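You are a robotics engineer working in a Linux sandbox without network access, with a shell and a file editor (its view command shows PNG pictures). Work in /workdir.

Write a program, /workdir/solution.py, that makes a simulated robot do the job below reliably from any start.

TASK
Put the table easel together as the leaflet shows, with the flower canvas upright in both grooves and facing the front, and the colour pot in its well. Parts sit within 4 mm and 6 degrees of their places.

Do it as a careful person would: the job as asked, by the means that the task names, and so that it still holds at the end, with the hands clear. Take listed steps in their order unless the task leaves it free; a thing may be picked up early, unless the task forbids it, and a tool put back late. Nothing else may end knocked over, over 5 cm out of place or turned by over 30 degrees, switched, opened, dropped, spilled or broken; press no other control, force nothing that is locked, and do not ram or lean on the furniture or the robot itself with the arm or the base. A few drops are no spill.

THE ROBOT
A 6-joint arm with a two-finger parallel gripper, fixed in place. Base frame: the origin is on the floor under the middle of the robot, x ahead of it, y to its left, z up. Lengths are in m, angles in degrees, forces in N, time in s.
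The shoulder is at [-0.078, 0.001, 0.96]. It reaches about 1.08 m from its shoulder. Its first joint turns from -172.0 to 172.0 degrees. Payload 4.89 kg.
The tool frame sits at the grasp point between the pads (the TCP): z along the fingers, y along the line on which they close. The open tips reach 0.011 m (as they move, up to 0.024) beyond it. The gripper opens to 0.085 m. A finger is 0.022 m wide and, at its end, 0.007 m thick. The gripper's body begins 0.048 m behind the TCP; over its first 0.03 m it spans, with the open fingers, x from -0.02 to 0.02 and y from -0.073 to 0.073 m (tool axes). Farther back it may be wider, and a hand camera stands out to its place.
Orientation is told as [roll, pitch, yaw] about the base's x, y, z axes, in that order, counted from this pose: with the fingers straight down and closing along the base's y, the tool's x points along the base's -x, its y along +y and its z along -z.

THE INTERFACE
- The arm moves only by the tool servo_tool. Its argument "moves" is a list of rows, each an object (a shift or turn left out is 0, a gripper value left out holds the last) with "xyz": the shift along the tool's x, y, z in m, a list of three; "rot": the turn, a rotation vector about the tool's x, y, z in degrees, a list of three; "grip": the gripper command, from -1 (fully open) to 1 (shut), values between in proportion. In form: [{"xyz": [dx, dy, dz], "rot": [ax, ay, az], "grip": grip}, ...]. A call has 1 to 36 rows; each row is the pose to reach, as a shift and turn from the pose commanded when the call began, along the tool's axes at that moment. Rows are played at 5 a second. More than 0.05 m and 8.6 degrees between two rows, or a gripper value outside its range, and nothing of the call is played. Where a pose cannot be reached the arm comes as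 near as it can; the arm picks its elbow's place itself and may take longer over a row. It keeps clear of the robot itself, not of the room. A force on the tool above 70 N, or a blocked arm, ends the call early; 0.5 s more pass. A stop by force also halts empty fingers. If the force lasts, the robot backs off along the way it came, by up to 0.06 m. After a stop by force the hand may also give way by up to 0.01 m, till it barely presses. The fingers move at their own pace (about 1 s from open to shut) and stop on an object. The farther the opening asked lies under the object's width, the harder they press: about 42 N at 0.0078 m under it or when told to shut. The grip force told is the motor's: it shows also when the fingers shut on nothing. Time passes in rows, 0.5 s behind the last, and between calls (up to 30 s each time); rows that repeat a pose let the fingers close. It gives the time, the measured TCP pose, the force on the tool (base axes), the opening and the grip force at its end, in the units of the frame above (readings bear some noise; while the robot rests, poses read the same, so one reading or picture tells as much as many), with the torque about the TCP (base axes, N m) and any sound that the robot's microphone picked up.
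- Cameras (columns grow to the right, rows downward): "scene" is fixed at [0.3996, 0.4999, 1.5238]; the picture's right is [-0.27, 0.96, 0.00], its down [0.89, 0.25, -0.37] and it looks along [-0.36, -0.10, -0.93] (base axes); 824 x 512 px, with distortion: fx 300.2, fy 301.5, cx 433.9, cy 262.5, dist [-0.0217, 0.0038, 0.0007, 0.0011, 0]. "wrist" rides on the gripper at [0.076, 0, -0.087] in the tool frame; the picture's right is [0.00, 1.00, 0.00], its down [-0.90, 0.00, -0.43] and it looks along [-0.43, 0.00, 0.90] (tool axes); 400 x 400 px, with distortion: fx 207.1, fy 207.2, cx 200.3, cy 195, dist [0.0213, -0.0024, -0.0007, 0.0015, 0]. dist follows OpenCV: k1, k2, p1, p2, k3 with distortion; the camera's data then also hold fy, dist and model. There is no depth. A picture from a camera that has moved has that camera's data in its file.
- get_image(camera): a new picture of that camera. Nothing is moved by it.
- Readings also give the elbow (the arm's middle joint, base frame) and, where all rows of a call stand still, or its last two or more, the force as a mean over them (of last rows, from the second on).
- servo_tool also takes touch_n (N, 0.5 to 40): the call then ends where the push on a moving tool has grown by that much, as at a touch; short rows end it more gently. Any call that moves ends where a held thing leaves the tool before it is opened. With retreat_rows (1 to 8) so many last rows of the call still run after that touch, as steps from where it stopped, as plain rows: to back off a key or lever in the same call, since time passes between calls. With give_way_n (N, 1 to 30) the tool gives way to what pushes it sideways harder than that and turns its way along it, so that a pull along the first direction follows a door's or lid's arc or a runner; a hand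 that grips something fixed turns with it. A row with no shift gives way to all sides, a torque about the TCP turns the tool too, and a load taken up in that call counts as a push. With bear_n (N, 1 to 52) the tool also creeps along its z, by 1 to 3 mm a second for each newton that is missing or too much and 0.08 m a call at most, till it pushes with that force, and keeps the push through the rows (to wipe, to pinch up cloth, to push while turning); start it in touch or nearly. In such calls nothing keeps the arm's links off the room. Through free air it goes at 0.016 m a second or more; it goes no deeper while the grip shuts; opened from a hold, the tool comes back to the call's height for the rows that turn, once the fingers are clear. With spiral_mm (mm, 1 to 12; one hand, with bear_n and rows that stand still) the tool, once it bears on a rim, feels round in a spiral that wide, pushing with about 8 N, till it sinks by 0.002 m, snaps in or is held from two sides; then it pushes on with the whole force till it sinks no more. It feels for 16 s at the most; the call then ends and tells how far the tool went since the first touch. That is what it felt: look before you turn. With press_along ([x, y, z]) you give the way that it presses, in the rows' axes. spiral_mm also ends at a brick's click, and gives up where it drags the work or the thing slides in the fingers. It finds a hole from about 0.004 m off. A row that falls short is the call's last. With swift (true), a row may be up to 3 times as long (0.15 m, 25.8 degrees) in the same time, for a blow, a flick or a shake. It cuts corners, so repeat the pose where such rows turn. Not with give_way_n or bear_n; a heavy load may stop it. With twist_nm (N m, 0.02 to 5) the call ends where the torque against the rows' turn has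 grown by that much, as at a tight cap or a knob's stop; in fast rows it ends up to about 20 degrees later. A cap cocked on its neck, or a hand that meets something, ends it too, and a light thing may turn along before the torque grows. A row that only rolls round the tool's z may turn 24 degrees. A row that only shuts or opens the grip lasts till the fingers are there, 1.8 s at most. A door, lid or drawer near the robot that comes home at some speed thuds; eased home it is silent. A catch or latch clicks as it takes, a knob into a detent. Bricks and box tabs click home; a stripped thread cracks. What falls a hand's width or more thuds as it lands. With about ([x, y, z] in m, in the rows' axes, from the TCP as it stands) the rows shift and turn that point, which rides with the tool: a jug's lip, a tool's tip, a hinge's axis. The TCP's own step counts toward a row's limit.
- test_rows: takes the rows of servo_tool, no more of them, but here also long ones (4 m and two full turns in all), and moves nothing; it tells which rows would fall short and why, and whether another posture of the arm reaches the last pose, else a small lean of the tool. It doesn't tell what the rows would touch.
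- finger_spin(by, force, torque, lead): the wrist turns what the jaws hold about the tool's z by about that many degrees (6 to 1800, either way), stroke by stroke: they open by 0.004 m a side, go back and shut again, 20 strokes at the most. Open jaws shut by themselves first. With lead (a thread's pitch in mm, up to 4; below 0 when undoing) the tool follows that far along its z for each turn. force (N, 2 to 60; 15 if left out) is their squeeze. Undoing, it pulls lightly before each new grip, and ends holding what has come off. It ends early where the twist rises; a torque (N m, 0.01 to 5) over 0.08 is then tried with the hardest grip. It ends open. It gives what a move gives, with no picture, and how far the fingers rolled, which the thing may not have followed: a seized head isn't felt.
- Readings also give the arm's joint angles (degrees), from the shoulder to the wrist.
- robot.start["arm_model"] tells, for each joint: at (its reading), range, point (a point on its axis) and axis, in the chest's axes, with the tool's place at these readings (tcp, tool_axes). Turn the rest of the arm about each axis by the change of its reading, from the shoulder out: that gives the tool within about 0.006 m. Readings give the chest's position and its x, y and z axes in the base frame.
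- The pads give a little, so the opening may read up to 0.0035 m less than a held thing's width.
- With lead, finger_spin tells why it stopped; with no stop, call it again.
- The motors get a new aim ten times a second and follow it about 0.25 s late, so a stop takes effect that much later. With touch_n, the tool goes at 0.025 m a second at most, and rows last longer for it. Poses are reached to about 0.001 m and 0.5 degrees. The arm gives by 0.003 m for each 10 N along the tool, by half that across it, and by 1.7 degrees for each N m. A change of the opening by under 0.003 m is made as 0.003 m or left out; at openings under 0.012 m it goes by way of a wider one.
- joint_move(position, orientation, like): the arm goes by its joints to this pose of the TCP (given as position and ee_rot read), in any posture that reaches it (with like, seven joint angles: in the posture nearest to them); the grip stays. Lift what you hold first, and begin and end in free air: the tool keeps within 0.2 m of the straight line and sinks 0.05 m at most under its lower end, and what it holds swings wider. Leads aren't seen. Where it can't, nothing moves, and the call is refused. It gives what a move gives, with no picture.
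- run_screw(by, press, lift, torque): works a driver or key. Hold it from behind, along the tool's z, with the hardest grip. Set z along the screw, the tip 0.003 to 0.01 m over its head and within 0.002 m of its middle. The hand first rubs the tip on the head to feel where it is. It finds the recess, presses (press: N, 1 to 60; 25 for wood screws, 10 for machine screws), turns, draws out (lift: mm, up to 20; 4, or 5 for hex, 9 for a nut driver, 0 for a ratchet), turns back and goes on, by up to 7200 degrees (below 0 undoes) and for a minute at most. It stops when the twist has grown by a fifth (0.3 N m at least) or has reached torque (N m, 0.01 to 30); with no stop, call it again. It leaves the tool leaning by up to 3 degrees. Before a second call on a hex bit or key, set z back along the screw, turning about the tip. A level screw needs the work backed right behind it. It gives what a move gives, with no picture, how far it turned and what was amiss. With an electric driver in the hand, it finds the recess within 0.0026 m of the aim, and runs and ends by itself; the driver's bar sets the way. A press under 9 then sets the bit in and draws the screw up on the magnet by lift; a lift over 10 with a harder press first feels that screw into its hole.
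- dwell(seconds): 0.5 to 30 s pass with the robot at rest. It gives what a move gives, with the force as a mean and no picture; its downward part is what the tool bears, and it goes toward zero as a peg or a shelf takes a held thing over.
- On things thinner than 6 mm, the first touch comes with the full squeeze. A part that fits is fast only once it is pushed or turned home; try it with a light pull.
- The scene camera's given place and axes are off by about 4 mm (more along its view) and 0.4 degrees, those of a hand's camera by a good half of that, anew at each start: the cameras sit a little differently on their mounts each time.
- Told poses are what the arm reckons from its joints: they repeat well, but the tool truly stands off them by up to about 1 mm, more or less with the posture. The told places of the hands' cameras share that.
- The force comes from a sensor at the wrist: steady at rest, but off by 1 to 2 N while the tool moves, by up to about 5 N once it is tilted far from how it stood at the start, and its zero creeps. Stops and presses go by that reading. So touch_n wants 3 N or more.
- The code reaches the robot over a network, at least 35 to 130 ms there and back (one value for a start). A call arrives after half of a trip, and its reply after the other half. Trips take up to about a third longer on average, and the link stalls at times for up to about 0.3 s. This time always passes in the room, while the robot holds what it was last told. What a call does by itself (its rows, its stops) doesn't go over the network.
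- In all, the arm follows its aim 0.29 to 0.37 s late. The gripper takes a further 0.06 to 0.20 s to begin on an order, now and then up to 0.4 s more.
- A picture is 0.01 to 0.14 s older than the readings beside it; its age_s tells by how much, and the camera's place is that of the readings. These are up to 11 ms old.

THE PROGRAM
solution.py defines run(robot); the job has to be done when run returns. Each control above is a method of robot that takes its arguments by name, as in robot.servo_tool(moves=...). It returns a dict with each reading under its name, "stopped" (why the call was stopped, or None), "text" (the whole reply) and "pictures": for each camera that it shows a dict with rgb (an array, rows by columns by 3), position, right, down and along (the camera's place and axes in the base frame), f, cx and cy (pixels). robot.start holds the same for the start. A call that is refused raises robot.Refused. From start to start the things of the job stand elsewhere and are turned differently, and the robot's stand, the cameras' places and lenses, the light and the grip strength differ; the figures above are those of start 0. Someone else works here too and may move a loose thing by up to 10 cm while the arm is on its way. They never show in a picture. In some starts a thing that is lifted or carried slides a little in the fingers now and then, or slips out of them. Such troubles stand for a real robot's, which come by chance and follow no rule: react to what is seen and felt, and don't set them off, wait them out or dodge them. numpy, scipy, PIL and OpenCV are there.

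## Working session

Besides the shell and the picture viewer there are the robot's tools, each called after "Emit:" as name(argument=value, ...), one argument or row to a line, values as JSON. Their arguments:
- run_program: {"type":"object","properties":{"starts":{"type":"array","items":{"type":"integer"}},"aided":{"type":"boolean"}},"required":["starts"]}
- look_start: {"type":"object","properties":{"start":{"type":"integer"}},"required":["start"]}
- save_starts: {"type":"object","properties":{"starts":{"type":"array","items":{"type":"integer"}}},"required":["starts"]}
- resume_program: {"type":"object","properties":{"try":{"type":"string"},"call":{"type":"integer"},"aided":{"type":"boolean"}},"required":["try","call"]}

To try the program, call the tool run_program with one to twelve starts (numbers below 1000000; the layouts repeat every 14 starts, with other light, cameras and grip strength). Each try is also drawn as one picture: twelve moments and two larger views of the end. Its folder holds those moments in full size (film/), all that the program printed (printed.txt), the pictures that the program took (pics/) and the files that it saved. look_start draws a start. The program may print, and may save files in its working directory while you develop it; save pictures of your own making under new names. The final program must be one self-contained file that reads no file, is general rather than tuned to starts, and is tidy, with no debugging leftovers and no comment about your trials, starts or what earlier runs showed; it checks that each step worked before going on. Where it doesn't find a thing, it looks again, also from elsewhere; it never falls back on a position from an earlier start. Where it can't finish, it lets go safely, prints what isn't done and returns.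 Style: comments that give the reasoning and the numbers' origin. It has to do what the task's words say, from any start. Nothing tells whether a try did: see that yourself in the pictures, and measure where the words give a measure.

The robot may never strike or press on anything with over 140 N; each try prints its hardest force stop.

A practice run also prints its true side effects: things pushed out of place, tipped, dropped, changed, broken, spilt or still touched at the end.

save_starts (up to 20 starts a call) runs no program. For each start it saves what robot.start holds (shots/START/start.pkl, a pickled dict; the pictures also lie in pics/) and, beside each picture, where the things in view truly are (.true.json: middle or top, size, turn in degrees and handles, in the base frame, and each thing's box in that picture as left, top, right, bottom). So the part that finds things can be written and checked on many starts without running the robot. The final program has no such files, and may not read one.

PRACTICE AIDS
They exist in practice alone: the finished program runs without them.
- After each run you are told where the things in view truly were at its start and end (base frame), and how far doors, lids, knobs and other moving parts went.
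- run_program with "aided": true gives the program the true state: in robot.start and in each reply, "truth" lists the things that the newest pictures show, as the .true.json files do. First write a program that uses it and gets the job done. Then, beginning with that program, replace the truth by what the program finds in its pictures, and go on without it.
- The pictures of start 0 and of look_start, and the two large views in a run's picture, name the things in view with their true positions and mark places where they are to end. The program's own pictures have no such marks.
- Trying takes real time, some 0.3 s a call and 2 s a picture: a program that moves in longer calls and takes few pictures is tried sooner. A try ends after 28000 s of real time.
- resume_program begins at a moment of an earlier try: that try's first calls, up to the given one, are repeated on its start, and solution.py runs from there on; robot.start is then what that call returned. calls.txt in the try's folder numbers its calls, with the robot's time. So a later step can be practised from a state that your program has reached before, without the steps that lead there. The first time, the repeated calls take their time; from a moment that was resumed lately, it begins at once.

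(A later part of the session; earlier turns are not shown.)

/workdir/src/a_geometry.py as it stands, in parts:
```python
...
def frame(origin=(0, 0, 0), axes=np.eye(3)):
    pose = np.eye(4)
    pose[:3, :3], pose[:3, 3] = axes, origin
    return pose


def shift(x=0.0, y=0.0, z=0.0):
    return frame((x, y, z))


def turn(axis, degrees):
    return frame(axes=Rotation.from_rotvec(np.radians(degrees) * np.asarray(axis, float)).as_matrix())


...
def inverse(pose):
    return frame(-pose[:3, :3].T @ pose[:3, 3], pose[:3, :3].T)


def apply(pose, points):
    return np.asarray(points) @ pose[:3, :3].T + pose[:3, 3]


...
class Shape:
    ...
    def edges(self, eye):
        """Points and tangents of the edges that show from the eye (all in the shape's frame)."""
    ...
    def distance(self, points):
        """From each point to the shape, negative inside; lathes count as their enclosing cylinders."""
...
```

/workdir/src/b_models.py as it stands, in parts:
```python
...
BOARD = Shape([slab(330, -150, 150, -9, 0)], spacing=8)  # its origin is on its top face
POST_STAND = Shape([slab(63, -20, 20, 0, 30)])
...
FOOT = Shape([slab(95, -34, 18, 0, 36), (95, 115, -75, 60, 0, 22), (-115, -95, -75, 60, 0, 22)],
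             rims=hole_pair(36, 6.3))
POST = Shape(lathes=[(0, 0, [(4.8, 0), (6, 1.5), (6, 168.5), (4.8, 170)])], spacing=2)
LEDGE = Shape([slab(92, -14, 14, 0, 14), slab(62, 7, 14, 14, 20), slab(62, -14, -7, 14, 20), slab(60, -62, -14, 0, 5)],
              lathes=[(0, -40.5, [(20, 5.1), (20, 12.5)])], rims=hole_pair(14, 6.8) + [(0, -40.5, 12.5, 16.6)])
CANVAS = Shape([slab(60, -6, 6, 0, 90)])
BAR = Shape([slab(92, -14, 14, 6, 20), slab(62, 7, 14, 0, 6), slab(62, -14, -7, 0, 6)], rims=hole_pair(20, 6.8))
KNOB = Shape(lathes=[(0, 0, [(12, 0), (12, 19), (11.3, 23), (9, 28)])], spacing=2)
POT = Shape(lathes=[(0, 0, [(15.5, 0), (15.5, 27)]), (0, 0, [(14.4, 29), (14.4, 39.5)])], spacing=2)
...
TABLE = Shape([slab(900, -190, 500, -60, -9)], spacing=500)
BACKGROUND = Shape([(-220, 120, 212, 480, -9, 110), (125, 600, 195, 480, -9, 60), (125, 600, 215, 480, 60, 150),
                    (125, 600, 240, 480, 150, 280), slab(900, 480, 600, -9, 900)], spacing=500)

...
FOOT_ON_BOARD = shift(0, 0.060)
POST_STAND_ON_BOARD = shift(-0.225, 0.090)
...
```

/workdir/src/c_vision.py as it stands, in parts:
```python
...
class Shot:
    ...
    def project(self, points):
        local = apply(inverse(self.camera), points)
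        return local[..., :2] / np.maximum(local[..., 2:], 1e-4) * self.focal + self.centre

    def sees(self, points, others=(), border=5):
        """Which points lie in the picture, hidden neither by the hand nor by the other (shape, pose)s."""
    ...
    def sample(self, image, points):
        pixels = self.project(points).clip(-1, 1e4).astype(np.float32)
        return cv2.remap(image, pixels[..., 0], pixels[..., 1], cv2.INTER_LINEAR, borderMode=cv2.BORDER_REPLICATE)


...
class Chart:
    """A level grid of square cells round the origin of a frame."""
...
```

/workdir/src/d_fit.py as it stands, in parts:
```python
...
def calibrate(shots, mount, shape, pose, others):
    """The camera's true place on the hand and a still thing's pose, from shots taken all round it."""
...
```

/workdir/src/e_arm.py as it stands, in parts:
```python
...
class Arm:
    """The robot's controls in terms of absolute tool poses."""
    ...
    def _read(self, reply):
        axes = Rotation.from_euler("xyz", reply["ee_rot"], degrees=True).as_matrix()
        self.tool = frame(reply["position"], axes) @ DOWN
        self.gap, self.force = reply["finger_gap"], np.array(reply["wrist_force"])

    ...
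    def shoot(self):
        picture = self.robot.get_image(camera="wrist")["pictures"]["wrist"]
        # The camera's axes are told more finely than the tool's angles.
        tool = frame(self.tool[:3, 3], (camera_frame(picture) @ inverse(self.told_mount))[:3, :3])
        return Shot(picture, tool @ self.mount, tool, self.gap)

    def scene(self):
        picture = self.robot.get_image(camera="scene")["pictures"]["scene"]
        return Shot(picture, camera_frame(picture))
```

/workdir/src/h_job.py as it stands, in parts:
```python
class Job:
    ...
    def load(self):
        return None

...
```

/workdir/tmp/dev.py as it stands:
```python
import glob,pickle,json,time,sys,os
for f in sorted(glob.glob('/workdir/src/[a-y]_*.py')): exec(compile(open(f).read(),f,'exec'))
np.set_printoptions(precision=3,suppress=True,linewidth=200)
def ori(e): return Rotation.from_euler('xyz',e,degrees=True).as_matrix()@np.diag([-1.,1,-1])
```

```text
truly, at the end (base frame, m): easel post middle [0.355, 0.677, 0.834], turned 0.0 degrees; post knob middle [0.166, 0.644, 0.754], turned -108.0 degrees; easel post middle [0.285, 0.677, 0.834], turned 0.0 degrees; post knob middle [0.347, 0.575, 0.763], turned -155.0 degrees; easel ledge middle [0.345, 0.493, 0.759], turned 0.0 degrees; flower canvas middle [0.785, 0.652, 0.794], turned -90.0 degrees; clamp bar middle [0.841, 0.495, 0.759], turned 21.0 degrees; sealed colour pot middle [0.532, 0.503, 0.769], turned -77.0 degrees; easel foot middle [0.545, 0.639, 0.767], turned 0.0 degrees; easel work board middle [0.545, 0.587, 0.759], turned 0.0 degrees; easel leaflet middle [0.91, 0.898, 0.873], turned 5.0 degrees
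   #1 servo_tool t=3.8 rows=13  p=[0.1989, 0.5815, 1.0724] r=[0.0, 0.0, 90.0] F=[0.3, -0.5, -0.7] gap=0.0853  
   #2 picture 1
   #3 servo_tool t=6.2 rows=8  p=[0.4696, 0.5816, 1.072] r=[0.0, 0.0, 90.0] F=[0.0, 0.2, -1.0] gap=0.0853  
   #4 picture 2
   #5 servo_tool t=8.5 rows=7  p=[0.7094, 0.4985, 1.0572] r=[0.1, -15.0, 90.2] F=[0.1, 0.1, -0.7] gap=0.0853  
   #6 picture 3
0.7371187210083008 [0.54 0.58 0.75 0.   0.   0.  ] [ 0.55  0.59  0.75 -0.   -0.    0.  ] [0.9649798612409379, 0.9057460875758803, 0.8233679809468858]
[ 0.55  0.65  0.74 -0.   -0.    0.  ] [0.7917144342796837, 0.8377506731991641, 0.7245396039396768]
   #7 servo_tool t=11.7 rows=9  p=[0.5451, 0.6851, 0.8603] r=[0.0, 0.1, 90.1] F=[-1.0, -0.4, -0.1] gap=0.0853  
   #8 picture 4
   #9 servo_tool t=15.5 rows=15  p=[0.5478, 0.6479, 0.894] r=[0.2, -15.0, -0.1] F=[-0.3, -0.8, -0.8] gap=0.0853  
   #10 picture 5
   #11 servo_tool t=19.4 rows=15  p=[0.5467, 0.6452, 1.017] r=[0.0, 0.2, -89.7] F=[-0.5, 0.0, -1.3] gap=0.0853  
   #12 picture 6
   #13 servo_tool t=21.2 rows=5  p=[0.5467, 0.5894, 0.8483] r=[0.1, 15.2, -89.8] F=[0.4, 0.5, -0.8] gap=0.0853  
   #14 picture 7
   #15 servo_tool t=29.4 rows=36  p=[0.5174, 0.642, 0.8865] r=[-1.0, -0.3, 159.3] F=[-0.8, -0.8, -0.9] gap=0.0853  
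   #16 servo_tool t=30.9 rows=4  p=[0.5149, 0.6462, 0.8897] r=[0.1, -0.1, -179.9] F=[-0.3, -0.3, -0.9] gap=0.0853  
   #17 picture 8
   #18 servo_tool t=35.4 rows=18  p=[0.5454, 0.5848, 0.9277] r=[0.0, -29.9, 90.2] F=[0.5, 0.1, -2.0] gap=0.0853  
   #19 picture 9
[-0.35  0.17 -3.13 -3.07  3.82  1.48] [544.92 647.49 747.91   3.48  -0.72  -1.92]
   #20 servo_tool t=38.5 rows=9  p=[0.3535, 0.5211, 0.9295] r=[0.1, -0.1, 60.5] F=[0.3, 0.3, -0.8] gap=0.0853  
   #21 picture 10
   #22 servo_tool t=41.6 rows=11  p=[0.3508, 0.7527, 0.9291] r=[-0.1, -0.2, 68.8] F=[-0.4, 0.2, -0.5] gap=0.0853  
   #23 picture 11
   #24 servo_tool t=45.0 rows=13  p=[0.5568, 0.509, 0.9298] r=[-0.1, 0.0, 45.7] F=[0.1, -0.4, -0.1] gap=0.0853  
   #25 picture 12
   #26 servo_tool t=47.3 rows=7  p=[0.7641, 0.6331, 0.928] r=[0.1, -14.9, 41.7] F=[0.0, -0.3, -0.5] gap=0.0853  
   #27 picture 13
   #28 servo_tool t=49.1 rows=5  p=[0.7716, 0.4816, 0.9285] r=[-0.1, -15.0, 34.1] F=[0.8, -0.1, -0.7] gap=0.0853  
   #29 picture 14
cpu 2.460293666

start 25: the program ran to its end; ended at 49 s after 29 calls; force stops 0; side effects: none; picture: runs/011_start25/film.png
truly, at the start (base frame, m): easel post middle [0.355, 0.627, 0.834], turned 0.0 degrees; post knob middle [0.263, 0.673, 0.763], turned 171.0 degrees; easel post middle [0.285, 0.627, 0.834], turned 0.0 degrees; post knob middle [0.318, 0.582, 0.763], turned -80.0 degrees; easel ledge middle [0.345, 0.443, 0.759], turned 0.0 degrees; flower canvas middle [0.785, 0.602, 0.794], turned -90.0 degrees; clamp bar middle [0.836, 0.449, 0.759], turned -32.0 degrees; sealed colour pot middle [0.555, 0.449, 0.769], turned 74.0 degrees; easel work board middle [0.545, 0.537, 0.759], turned 0.0 degrees; easel foot middle [0.545, 0.589,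 0.767], turned 0.0 degrees
truly, at the end (base frame, m): easel post middle [0.355, 0.627, 0.834], turned 0.0 degrees; post knob middle [0.263, 0.673, 0.763], turned 171.0 degrees; easel post middle [0.285, 0.627, 0.834], turned 0.0 degrees; post knob middle [0.318, 0.582, 0.763], turned -80.0 degrees; easel ledge middle [0.345, 0.443, 0.759], turned 0.0 degrees; flower canvas middle [0.785, 0.602, 0.794], turned -90.0 degrees; clamp bar middle [0.836, 0.449, 0.759], turned -32.0 degrees; sealed colour pot middle [0.555, 0.449, 0.769], turned 74.0 degrees; easel foot middle [0.545, 0.589, 0.767], turned 0.0 degrees; easel work board middle [0.545, 0.537, 0.759], turned 0.0 degrees
   #1 servo_tool t=3.9 rows=14  p=[0.2597, 0.5407, 1.0726] r=[-0.3, 0.2, 90.1] F=[-0.2, -0.4, 0.1] gap=0.0851  
   #2 picture 1
   #3 servo_tool t=6.3 rows=8  p=[0.5302, 0.541, 1.0725] r=[0.0, 0.1, 90.0] F=[0.2, -0.2, 0.0] gap=0.0851  
   #4 picture 2
   #5 servo_tool t=8.7 rows=7  p=[0.7707, 0.4575, 1.0561] r=[0.1, -14.9, 90.2] F=[0.6, 0.3, -1.4] gap=0.0851  
   #6 picture 3
0.7058679461479187 [ 0.54  0.54  0.75  0.    0.   -0.05] [ 0.55  0.54  0.75  0.   -0.    0.  ] [0.9527333048108506, 0.9483118084461792, 0.9461641278842535]
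[ 0.54  0.6   0.75  0.   -0.    0.  ] [0.7585232084229065, 0.8114088401377475, 0.8096062004456114]
   #7 servo_tool t=11.9 rows=9  p=[0.5447, 0.6354, 0.8637] r=[0.2, 0.0, 90.1] F=[0.4, 0.0, 0.4] gap=0.0851  
   #8 picture 4
   #9 servo_tool t=15.9 rows=16  p=[0.545, 0.5978, 0.8972] r=[0.0, -14.8, 0.4] F=[0.9, 0.5, 0.1] gap=0.0851  
   #10 picture 5
   #11 servo_tool t=19.8 rows=15  p=[0.5435, 0.5977, 1.02] r=[-0.2, 0.1, -89.8] F=[0.2, 0.2, -0.1] gap=0.0851  
   #12 picture 6
   #13 servo_tool t=21.6 rows=5  p=[0.5438, 0.5421, 0.8523] r=[-0.2, 15.1, -89.7] F=[0.8, 0.1, -0.3] gap=0.0851  
   #14 picture 7
   #15 servo_tool t=29.7 rows=36  p=[0.5165, 0.5961, 0.8915] r=[-0.8, -0.3, 166.2] F=[0.7, -0.3, -0.5] gap=0.0851  
   #16 servo_tool t=31.0 rows=3  p=[0.5143, 0.5988, 0.8936] r=[0.1, -0.1, -179.7] F=[0.2, -0.6, 0.5] gap=0.0851  
   #17 picture 8
   #18 servo_tool t=35.4 rows=18  p=[0.5458, 0.536, 0.9303] r=[-0.1, -30.0, 90.5] F=[1.4, 1.2, -2.1] gap=0.0851  
   #19 picture 9
[-1.27 -0.12  0.03 -2.32  3.69  3.86] [544.64 597.76 749.2    3.36  -0.38   1.63]
   #20 servo_tool t=38.7 rows=10  p=[0.3518, 0.4705, 0.936] r=[-0.2, 0.0, 58.0] F=[0.4, 0.0, 0.6] gap=0.0851  
   #21 picture 10
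   #22 servo_tool t=41.7 rows=11  p=[0.346, 0.7024, 0.9362] r=[-0.1, 0.1, 82.2] F=[0.3, -0.1, 0.7] gap=0.0851  
   #23 picture 11
   #24 servo_tool t=45.2 rows=13  p=[0.5551, 0.4578, 0.9355] r=[0.0, 0.1, 42.6] F=[0.5, -0.1, 0.4] gap=0.0851  
   #25 picture 12
   #26 servo_tool t=47.5 rows=7  p=[0.7593, 0.5827, 0.9333] r=[0.0, -14.9, 39.6] F=[1.0, 0.5, -0.9] gap=0.0851  
   #27 picture 13
   #28 servo_tool t=49.3 rows=5  p=[0.8069, 0.456, 0.9363] r=[0.1, 0.0, 31.3] F=[-0.2, -0.1, 0.4] gap=0.0851  
   #29 picture 14
cpu 2.51668083

start 26: the program ran to its end; ended at 51 s after 29 calls; force stops 0; side effects: none; picture: runs/011_start26/film.png
truly, at the start (base frame, m): easel post middle [0.305, 0.627, 0.834], turned 0.0 degrees; post knob middle [0.213, 0.59, 0.763], turned 92.0 degrees; easel post middle [0.235, 0.627, 0.834], turned 0.0 degrees; post knob middle [0.499, 0.718, 0.754], turned 75.0 degrees; easel ledge middle [0.302, 0.401, 0.759], turned 16.0 degrees; flower canvas middle [0.735, 0.602, 0.794], turned -90.0 degrees; clamp bar middle [0.782, 0.469, 0.759], turned 11.0 degrees; sealed colour pot middle [0.495, 0.447, 0.769], turned 0.0 degrees
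truly, at the end (base frame, m): easel post middle [0.305, 0.627, 0.834], turned 0.0 degrees; post knob middle [0.213, 0.59, 0.763], turned 92.0 degrees; easel post middle [0.235, 0.627, 0.834], turned 0.0 degrees; post knob middle [0.499, 0.718, 0.754], turned 75.0 degrees; easel ledge middle [0.302, 0.401, 0.759], turned 16.0 degrees; flower canvas middle [0.735, 0.602, 0.794], turned -90.0 degrees; clamp bar middle [0.782, 0.469, 0.759], turned 11.0 degrees; sealed colour pot middle [0.495, 0.447, 0.769], turned 0.0 degrees; easel foot middle [0.495, 0.589, 0.767], turned 0.0 degrees; easel work board middle [0.495, 0.537, 0.759], turned 0.0 degrees; easel leaflet middle [0.865, 0.832, 0.873], turned 0.0 degrees
   #1 servo_tool t=3.9 rows=14  p=[0.2192, 0.5065, 1.0718] r=[0.0, 0.1, 93.1] F=[-1.5, 0.1, -1.0] gap=0.0853  
   #2 picture 1
   #3 servo_tool t=6.3 rows=8  p=[0.4899, 0.5197, 1.0717] r=[0.1, 0.1, 93.1] F=[-1.0, 0.5, 0.1] gap=0.0853  
   #4 picture 2
   #5 servo_tool t=8.6 rows=7  p=[0.7341, 0.4495, 1.0563] r=[0.1, -15.1, 92.9] F=[-0.7, 0.8, -1.4] gap=0.0853  
   #6 picture 3
0.6646583080291748 [ 0.5   0.54  0.75  0.    0.   -0.05] [ 0.5   0.54  0.74 -0.   -0.    0.  ] [0.883679627875487, 0.9002851043909663, 0.9600871487548137]
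[ 0.5   0.6   0.74  0.   -0.   -0.  ] [0.7022321436515256, 0.839612645996594, 0.7435568896468019]
   #7 servo_tool t=12.6 rows=9  p=[0.4989, 0.633, 0.86] r=[-0.2, -0.1, 90.2] F=[-0.7, 0.3, -0.3] gap=0.0853  
   #8 picture 4
   #9 servo_tool t=16.6 rows=16  p=[0.4993, 0.5968, 0.8937] r=[0.0, -15.0, -0.1] F=[-1.2, -0.4, -0.5] gap=0.0853  
   #10 picture 5
   #11 servo_tool t=21.3 rows=15  p=[0.4977, 0.5961, 1.0155] r=[-0.1, 0.1, -90.0] F=[-0.2, 0.4, -0.2] gap=0.0853  
   #12 picture 6
   #13 servo_tool t=23.1 rows=5  p=[0.4977, 0.5405, 0.8479] r=[-0.1, 15.0, -90.0] F=[-1.4, 0.4, -0.1] gap=0.0853  
   #14 picture 7
   #15 servo_tool t=31.2 rows=36  p=[0.4699, 0.5944, 0.8871] r=[-0.6, -0.3, 165.9] F=[-0.8, -0.5, 0.1] gap=0.0853  
   #16 servo_tool t=32.5 rows=3  p=[0.4683, 0.5976, 0.8889] r=[0.2, -0.1, -180.0] F=[-0.6, -0.5, -0.5] gap=0.0853  
   #17 picture 8
   #18 servo_tool t=36.9 rows=18  p=[0.4976, 0.5343, 0.9263] r=[-0.2, -30.2, 90.2] F=[-0.9, 1.8, 0.0] gap=0.0853  
   #19 picture 9
[ 2.96  1.46 -3.05 -1.26 -2.38 -0.01] [495.25 597.07 748.17   4.34  -1.08   0.27]
   #20 servo_tool t=40.1 rows=9  p=[0.3076, 0.4678, 0.9285] r=[0.0, -0.2, 62.3] F=[-0.1, -0.3, -0.5] gap=0.0853  
   #21 picture 10
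   #22 servo_tool t=43.1 rows=11  p=[0.3053, 0.6994, 0.9282] r=[-0.1, 0.0, 70.9] F=[-1.3, -0.1, -0.1] gap=0.0853  
   #23 picture 11
   #24 servo_tool t=46.5 rows=13  p=[0.5104, 0.4548, 0.9288] r=[0.2, 0.0, 45.7] F=[-1.3, -0.7, 0.2] gap=0.0853  
   #25 picture 12
   #26 servo_tool t=48.7 rows=7  p=[0.7166, 0.5795, 0.9266] r=[-0.2, -15.0, 41.9] F=[-1.0, 0.6, -0.2] gap=0.0853  
   #27 picture 13
   #28 servo_tool t=50.5 rows=5  p=[0.7615, 0.452, 0.9298] r=[0.1, -0.3, 33.0] F=[-0.8, -0.1, -0.5] gap=0.0853  
   #29 picture 14
cpu 2.524598719
```

```bash
cd /workdir && cat > tmp/hook.py <<'E'


_plain_run = run
def run(robot):
    import pickle, time, builtins
    global print
    log = [("start", {}, robot.start)]
    trace = open("trace.txt", "w")
    def note(*a):
        builtins.print(*a, file=trace, flush=True)
    def loud(*a):
        note("!!", *a); builtins.print(*a)
    print = loud
    globals()["note"] = note
    class Spy:
        start, Refused = robot.start, robot.Refused
        def __getattr__(self, name):
            def call(**k):
                r = getattr(robot, name)(**k)
                log.append((name, k, r))
                if name != "get_image":
                    m = k.get("moves", [{}])
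                    note("   #%d %s t=%.1f n=%d %s p=%s r=%s F=%s gap=%s %s" % (len(log) - 1, name[:5], r["clock"], len(m), {a: b for a, b in k.items() if a != "moves"} or ("grip" if "grip" in m[0] else ""), r["position"], r["ee_rot"], r["wrist_force"], r["finger_gap"], (r["stopped"] or "")[:70]), " ".join(l[:150] for l in r["text"].split("\n") if "sound" in l or "heard" in l or "out of reach" in l))
                else:
                    note("   #%d picture %d" % (len(log) - 1, sum(l[0] == "get_image" for l in log)))
                    globals()["TRUTH"] = r.get("truth")
                return r
            return call
    np.set_printoptions(precision=1, suppress=True, linewidth=200)
    try:
        _plain_run(Spy())
    finally:
        pickle.dump(log, open("log.pkl", "wb"))
        note("cpu", time.process_time())
E
cat >> tmp/dev.py <<'E'
class Replay:
    """Feeds a logged try back to the program."""
    class Refused(Exception): pass
    def __init__(s,run):
        s.log=pickle.load(open(f'/workdir/runs/{run}/log.pkl','rb'));s.start=s.log[0][2];s.k=0
    def __getattr__(s,name):
        def call(**kw):
            s.k+=1
            if s.k>=len(s.log): raise StopIteration('log ended')
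            n,k,r=s.log[s.k]
            if n!=name: raise StopIteration(f'diverged at {s.k}: {name} vs {n}')
            return r
        return call
def shots_of(run):
    R=Replay(run);arm=Arm(R);out=[]
    while R.k+1<len(R.log):
        n,k,r=R.log[R.k+1]
        if n=='get_image':
            s=arm.shoot() if k['camera']=='wrist' else arm.scene();s.truth=r.get('truth');s.call=R.k;out.append(s)
        else: R.k+=1;arm._read(r)
    return arm,out
def draw(shot,items,z=2,crop=None):
    im=cv2.resize(shot.rgb[...,::-1].astype(np.uint8),None,fx=z,fy=z,interpolation=cv2.INTER_CUBIC);uvs=[]
    for shape,pose,*c in items:
        P=apply(pose,shape.edges(apply(inverse(pose),shot.eye))[0]);uv=shot.project(P[shot.sees(P)]);uvs.append(uv)
        for u in (uv+.5)*z-.5: cv2.circle(im,tuple(u.round().astype(int).tolist()),0 if z<3 else 1,c[0] if c else (255,255,0),-1)
    if crop:
        m=((np.vstack(uvs).min(0)+np.vstack(uvs).max(0))/2*z).astype(int) if sum(map(len,uvs)) else np.array([200*z]*2);im=np.pad(im,((crop,crop),(crop,crop),(0,0)))[m[1]+crop//2:m[1]+crop//2+crop,m[0]+crop//2:m[0]+crop//2+crop]
    return im
def mont(tiles,n,out='/workdir/tmp/a.png'):
    h=max(i.shape[0] for i in tiles);w=max(i.shape[1] for i in tiles)
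    t=[np.pad(i if i.ndim==3 else np.dstack([i]*3),((0,h-i.shape[0]+2),(0,w-i.shape[1]+2),(0,0))) for i in tiles]
    while len(t)%n: t.append(t[0]*0)
    cv2.imwrite(out,np.vstack([np.hstack(t[i:i+n]) for i in range(0,len(t),n)]))
RUNS=['010_start0']+['011_start%d'%n for n in (15,16,17,18,47,20,21,22,23,24,25,26)]
E
cat > tmp/t5.py <<'E'
exec(open('tmp/dev.py').read())
D={}
for run in RUNS:
    arm,S=shots_of(run);T={}
    for s in S:
        for t in s.truth:
            if 'yaw' in t: T[(t['name'],tuple(t['centre']))]=t
    b=[t for t in T.values() if 'board' in t['name']][0];B=frame([*b['centre'][:2],.749])
    mount,foot=calibrate(S[3:9],arm.mount,FOOT,B@FOOT_ON_BOARD,[])
    for s in S: s.camera=s.tool@mount
    D[run]=(S,list(T.values()),B)
    print(run,[(t['name'][-4:],np.round(apply(inverse(B),t['centre'])*1000),t['size'],t['yaw'],t['tilt']) for t in T.values() if t['name'][-4:] in('flet',' tub')])
mont([D[r][0][k].rgb[:330,:,::-1].astype(np.uint8) for r in ['011_start16','011_start47','011_start22','011_start24'] for k in (0,2,10,12)],4)
E
python3 tmp/t5.py
```

```text
010_start0 [(' tub', array([-50., 345.,  33.]), [0.33, 0.26, 0.085], 0.0, 0), ('flet', array([347., 348., 124.]), [0.42, 0.193, 0.265], 3.0, 0)]
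011_start15 [(' tub', array([-50., 345.,  33.]), [0.33, 0.26, 0.085], 0.0, 0), ('flet', array([346., 364., 124.]), [0.42, 0.193, 0.265], 0.0, 0)]
011_start16 [(' tub', array([-50., 345.,  33.]), [0.33, 0.26, 0.085], 0.0, 0), ('flet', array([360., 362., 124.]), [0.42, 0.193, 0.265], -5.0, 0)]
011_start17 [(' tub', array([-50., 345.,  33.]), [0.33, 0.26, 0.085], 0.0, 0), ('flet', array([354., 309., 124.]), [0.42, 0.193, 0.265], -8.0, 0)]
011_start18 [(' tub', array([-50., 345.,  33.]), [0.33, 0.26, 0.085], 0.0, 0), ('flet', array([356., 318., 124.]), [0.42, 0.193, 0.265], 6.0, 0)]
011_start47 [('flet', array([343., 287., 124.]), [0.42, 0.193, 0.265], 1.0, 0), (' tub', array([-50., 345.,  33.]), [0.33, 0.26, 0.085], 0.0, 0)]
011_start20 [('flet', array([358., 281., 124.]), [0.42, 0.193, 0.265], -3.0, 0), (' tub', array([-50., 345.,  33.]), [0.33, 0.26, 0.085], 0.0, 0)]
011_start21 [('flet', array([364., 319., 124.]), [0.42, 0.193, 0.265], -2.0, 0), (' tub', array([-50., 345.,  33.]), [0.33, 0.26, 0.085], 0.0, 0)]
011_start22 [(' tub', array([-50., 345.,  33.]), [0.33, 0.26, 0.085], 0.0, 0), ('flet', array([347., 308., 124.]), [0.42, 0.193, 0.265], 1.0, 0)]
011_start23 [(' tub', array([-50., 345.,  33.]), [0.33, 0.26, 0.085], 0.0, 0), ('flet', array([348., 304., 124.]), [0.42, 0.193, 0.265], -4.0, 0)]
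011_start24 [(' tub', array([-50., 345.,  33.]), [0.33, 0.26, 0.085], 0.0, 0), ('flet', array([365., 311., 124.]), [0.42, 0.193, 0.265], 5.0, 0)]
011_start25 [(' tub', array([-50., 345.,  33.]), [0.33, 0.26, 0.085], 0.0, 0), ('flet', array([365., 384., 124.]), [0.42, 0.193, 0.265], -1.0, 0)]
011_start26 [(' tub', array([-50., 345.,  33.]), [0.33, 0.26, 0.085], 0.0, 0), ('flet', array([370., 295., 124.]), [0.42, 0.193, 0.265], 0.0, 0)]
```

View /workdir/tmp/a.png

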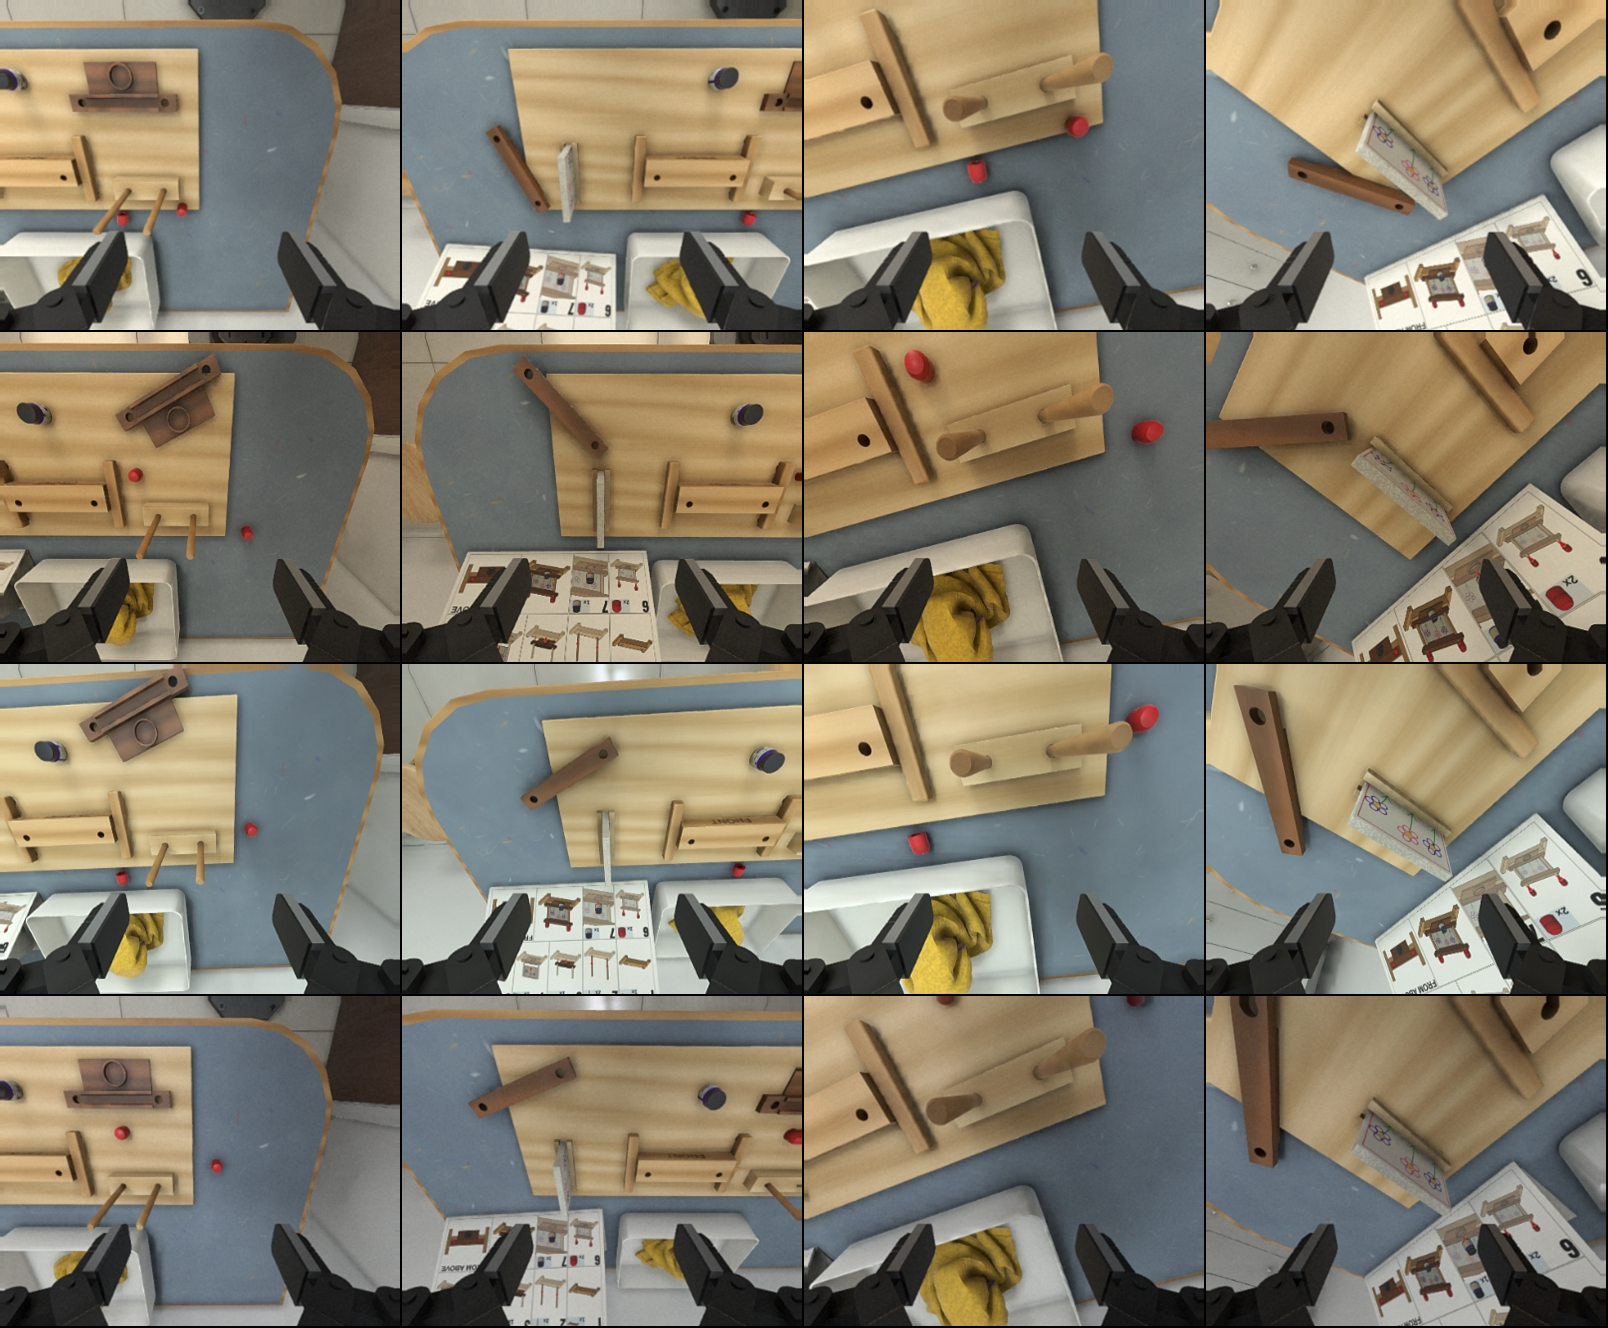

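```bash
cd /workdir && python3 - <<'E'
s=open('/workdir/src/b_models.py').read()
s=s.replace("""(125, 600, 195, 480, -9, 60), (125, 600, 215, 480, 60, 150),
                    (125, 600, 240, 480, 150, 280)""","""(125, 600, 170, 480, -9, 60), (125, 600, 192, 480, 60, 150),
                    (125, 600, 224, 480, 150, 280)""")
open('/workdir/src/b_models.py','w').write(s)
E
cat >> tmp/dev.py <<'E'
SH={'post':POST,'knob':KNOB,'ledge':LEDGE,'canvas':CANVAS,'bar':BAR,'pot':POT}
def true_pose(t):
    sh=SH[t['name'].split()[-1]];P=frame(t['centre'])@turn(Z,t['yaw'])
    if t['tilt']>60: P=P@turn(X,90)
    elif t['tilt']>5: P=P@turn(Y,-t['tilt'])
    return sh,P@frame(-sh.middle)
def data():
    D={}
    if os.path.exists('/workdir/tmp/mounts.pkl'): M=pickle.load(open('/workdir/tmp/mounts.pkl','rb'))
    else: M={}
    for run in RUNS:
        arm,S=shots_of(run);T={}
        for s in S:
            for t in s.truth:
                if 'yaw' in t: T[(t['name'],tuple(t['centre']))]=t
        b=[t for t in T.values() if 'board' in t['name']][0];B=frame([*b['centre'][:2],.749])
        if run not in M: M[run]=calibrate(S[3:9],arm.mount,FOOT,B@FOOT_ON_BOARD,[])[0]
        for s in S: s.camera=s.tool@M[run]
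        D[run]=(S,[t for t in T.values() if t['name'].split()[-1] in SH],B)
    pickle.dump(M,open('/workdir/tmp/mounts.pkl','wb'))
    return D
E
cat > tmp/t6.py <<'E'
exec(open('tmp/dev.py').read())
np.set_printoptions(precision=2)
D=data();A=collections.defaultdict(list)
for run,(S,T,B) in D.items():
    items=[true_pose(t) for t in T]+[(FOOT,B@FOOT_ON_BOARD),(POST_STAND,B@POST_STAND_ON_BOARD)]
    refs=[]
    for s in S:
        def col(P,oth):
            P=P[s.sees(P,oth)]
            return s.sample(s.log,P[None])[0] if len(P)>3 else None
        g=Chart(B,.31,.13,.01).points.reshape(-1,3);c=col(g,items);ref=np.median(c,0);refs.append(ref)
        def add(n,c):
            if c is not None: d=c-ref;A[n].append(np.c_[d[:,0]-d[:,1],d[:,2]-d[:,1],d[:,1]])
        add('board',c)
        g=Chart(B@shift(0,0,-.009),.45,.15,.01).local.reshape(-1,3);g=g[abs(g[:,0])>.345];add('table',col(apply(B@shift(0,0,-.009),g),items+[(BOARD,B)]))
        for (sh,P),n in zip(items,[t['name'].split()[-1] for t in T]+['foot','stand']):
            r=np.random.default_rng(0).uniform(sh.corners.min(0),sh.corners.max(0),(1500,3));r=r[sh.distance(r)<-.0035 if n not in('ledge','post') else sh.distance(r)<-.002][:150]
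            if n=='pot': add('lid',col(apply(P,r*[1,1,0]+[0,0,.0395]),[i for i in items if i[1] is not P]))
            add(n,col(apply(P,r),[i for i in items if i[1] is not P]))
    refs=np.array(refs);print(run,np.exp(refs.mean(0)).round(),'G spread',refs[:,1].min()-refs[:,1].mean(),refs[:,1].max()-refs[:,1].mean(),(refs[:,0]-refs[:,2]).std())
for n,v in A.items():
    v=np.vstack(v);print('%-7s'%n,*[np.percentile(v[:,k],[1,10,50,90,99]) for k in range(3)])
cols=dict(board=(0,200,200),table=(255,120,0),ledge=(0,60,140),bar=(0,100,180),knob=(0,0,255),lid=(255,0,255),canvas=(255,255,255),post=(0,255,0),foot=(120,255,255))
im=np.zeros((3,600,600,3),np.uint8)
for n,c in cols.items():
    v=np.vstack(A[n]);v=v[np.random.default_rng(0).permutation(len(v))[:4000]]
    u=((v-[-.6,-.5,-1.8])*[270,400,250]).astype(int).clip(0,599)
    for k,(a,b) in enumerate(((0,1),(0,2),(1,2))): im[k,599-u[:,b],u[:,a]]=c
mont(list(im),3)
E
python3 tmp/t6.py
```

```text
010_start0 [179. 152. 109.] G spread -0.119540215 0.10201359 0.015270685
011_start15 [194. 168. 132.] G spread -0.13560867 0.13857555 0.013445785
011_start16 [201. 172. 124.] G spread -0.12333059 0.09923506 0.014182539
011_start17 [184. 160. 115.] G spread -0.11209059 0.14866686 0.014750318
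011_start18 [138. 119.  89.] G spread -0.057902813 0.059797287 0.014619431
011_start47 [176. 144.  95.] G spread -0.08069134 0.10259628 0.012108223
011_start20 [203. 169. 121.] G spread -0.09610987 0.09665966 0.013332603
011_start21 [199. 160. 104.] G spread -0.10617256 0.08056831 0.024672534
011_start22 [204. 182. 135.] G spread -0.10592222 0.120229244 0.013092273
011_start23 [178. 150. 106.] G spread -0.0809536 0.10456133 0.011778059
011_start24 [177. 153. 116.] G spread -0.14356184 0.12742186 0.011377591
011_start25 [134. 116.  82.] G spread -0.086791515 0.109535694 0.01453678
011_start26 [163. 139. 105.] G spread -0.10204697 0.08715868 0.011305554
board   [-0.04 -0.03 -0.    0.03  0.07] [-0.07 -0.04  0.01  0.05  0.07] [-0.58 -0.23  0.    0.13  0.22]
table   [-0.27 -0.26 -0.25 -0.22 -0.13] [0.29 0.35 0.37 0.39 0.4 ] [-0.54 -0.42 -0.23 -0.12  0.16]
post    [0.05 0.08 0.13 0.16 0.18] [-0.21 -0.17 -0.13 -0.05  0.01] [-0.96 -0.68 -0.45 -0.23 -0.07]
knob    [0.59 0.79 0.94 1.1  1.29] [-0.02  0.15  0.32  0.36  0.39] [-2.25 -1.49 -1.08 -0.86 -0.63]
ledge   [-0.01  0.04  0.13  0.2   0.32] [-0.22 -0.06  0.05  0.16  0.22] [-2.   -1.3  -0.87 -0.6  -0.45]
lid     [-0.19 -0.18 -0.16 -0.13 -0.06] [0.16 0.27 0.32 0.34 0.36] [-1.02 -0.95 -0.82 -0.56 -0.37]
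pot     [-0.19 -0.17 -0.07  0.12  0.23] [0.09 0.18 0.33 0.79 1.08] [-1.61 -1.43 -0.89 -0.48 -0.2 ]
foot    [0.   0.02 0.05 0.1  0.19] [-0.26 -0.1  -0.04 -0.    0.03] [-1.19 -0.34 -0.05  0.09  0.18]
stand   [-0.04 -0.02  0.01  0.03  0.08] [-0.11 -0.05 -0.01  0.02  0.05] [-0.53 -0.25 -0.04  0.05  0.18]
canvas  [-0.23 -0.14 -0.09  0.    0.16] [0.01 0.16 0.22 0.31 0.44] [-0.66 -0.44 -0.14  0.11  0.2 ]
bar     [0.02 0.11 0.16 0.2  0.29] [-0.18 -0.04  0.02  0.08  0.12] [-1.96 -0.88 -0.63 -0.49 -0.4 ]
```

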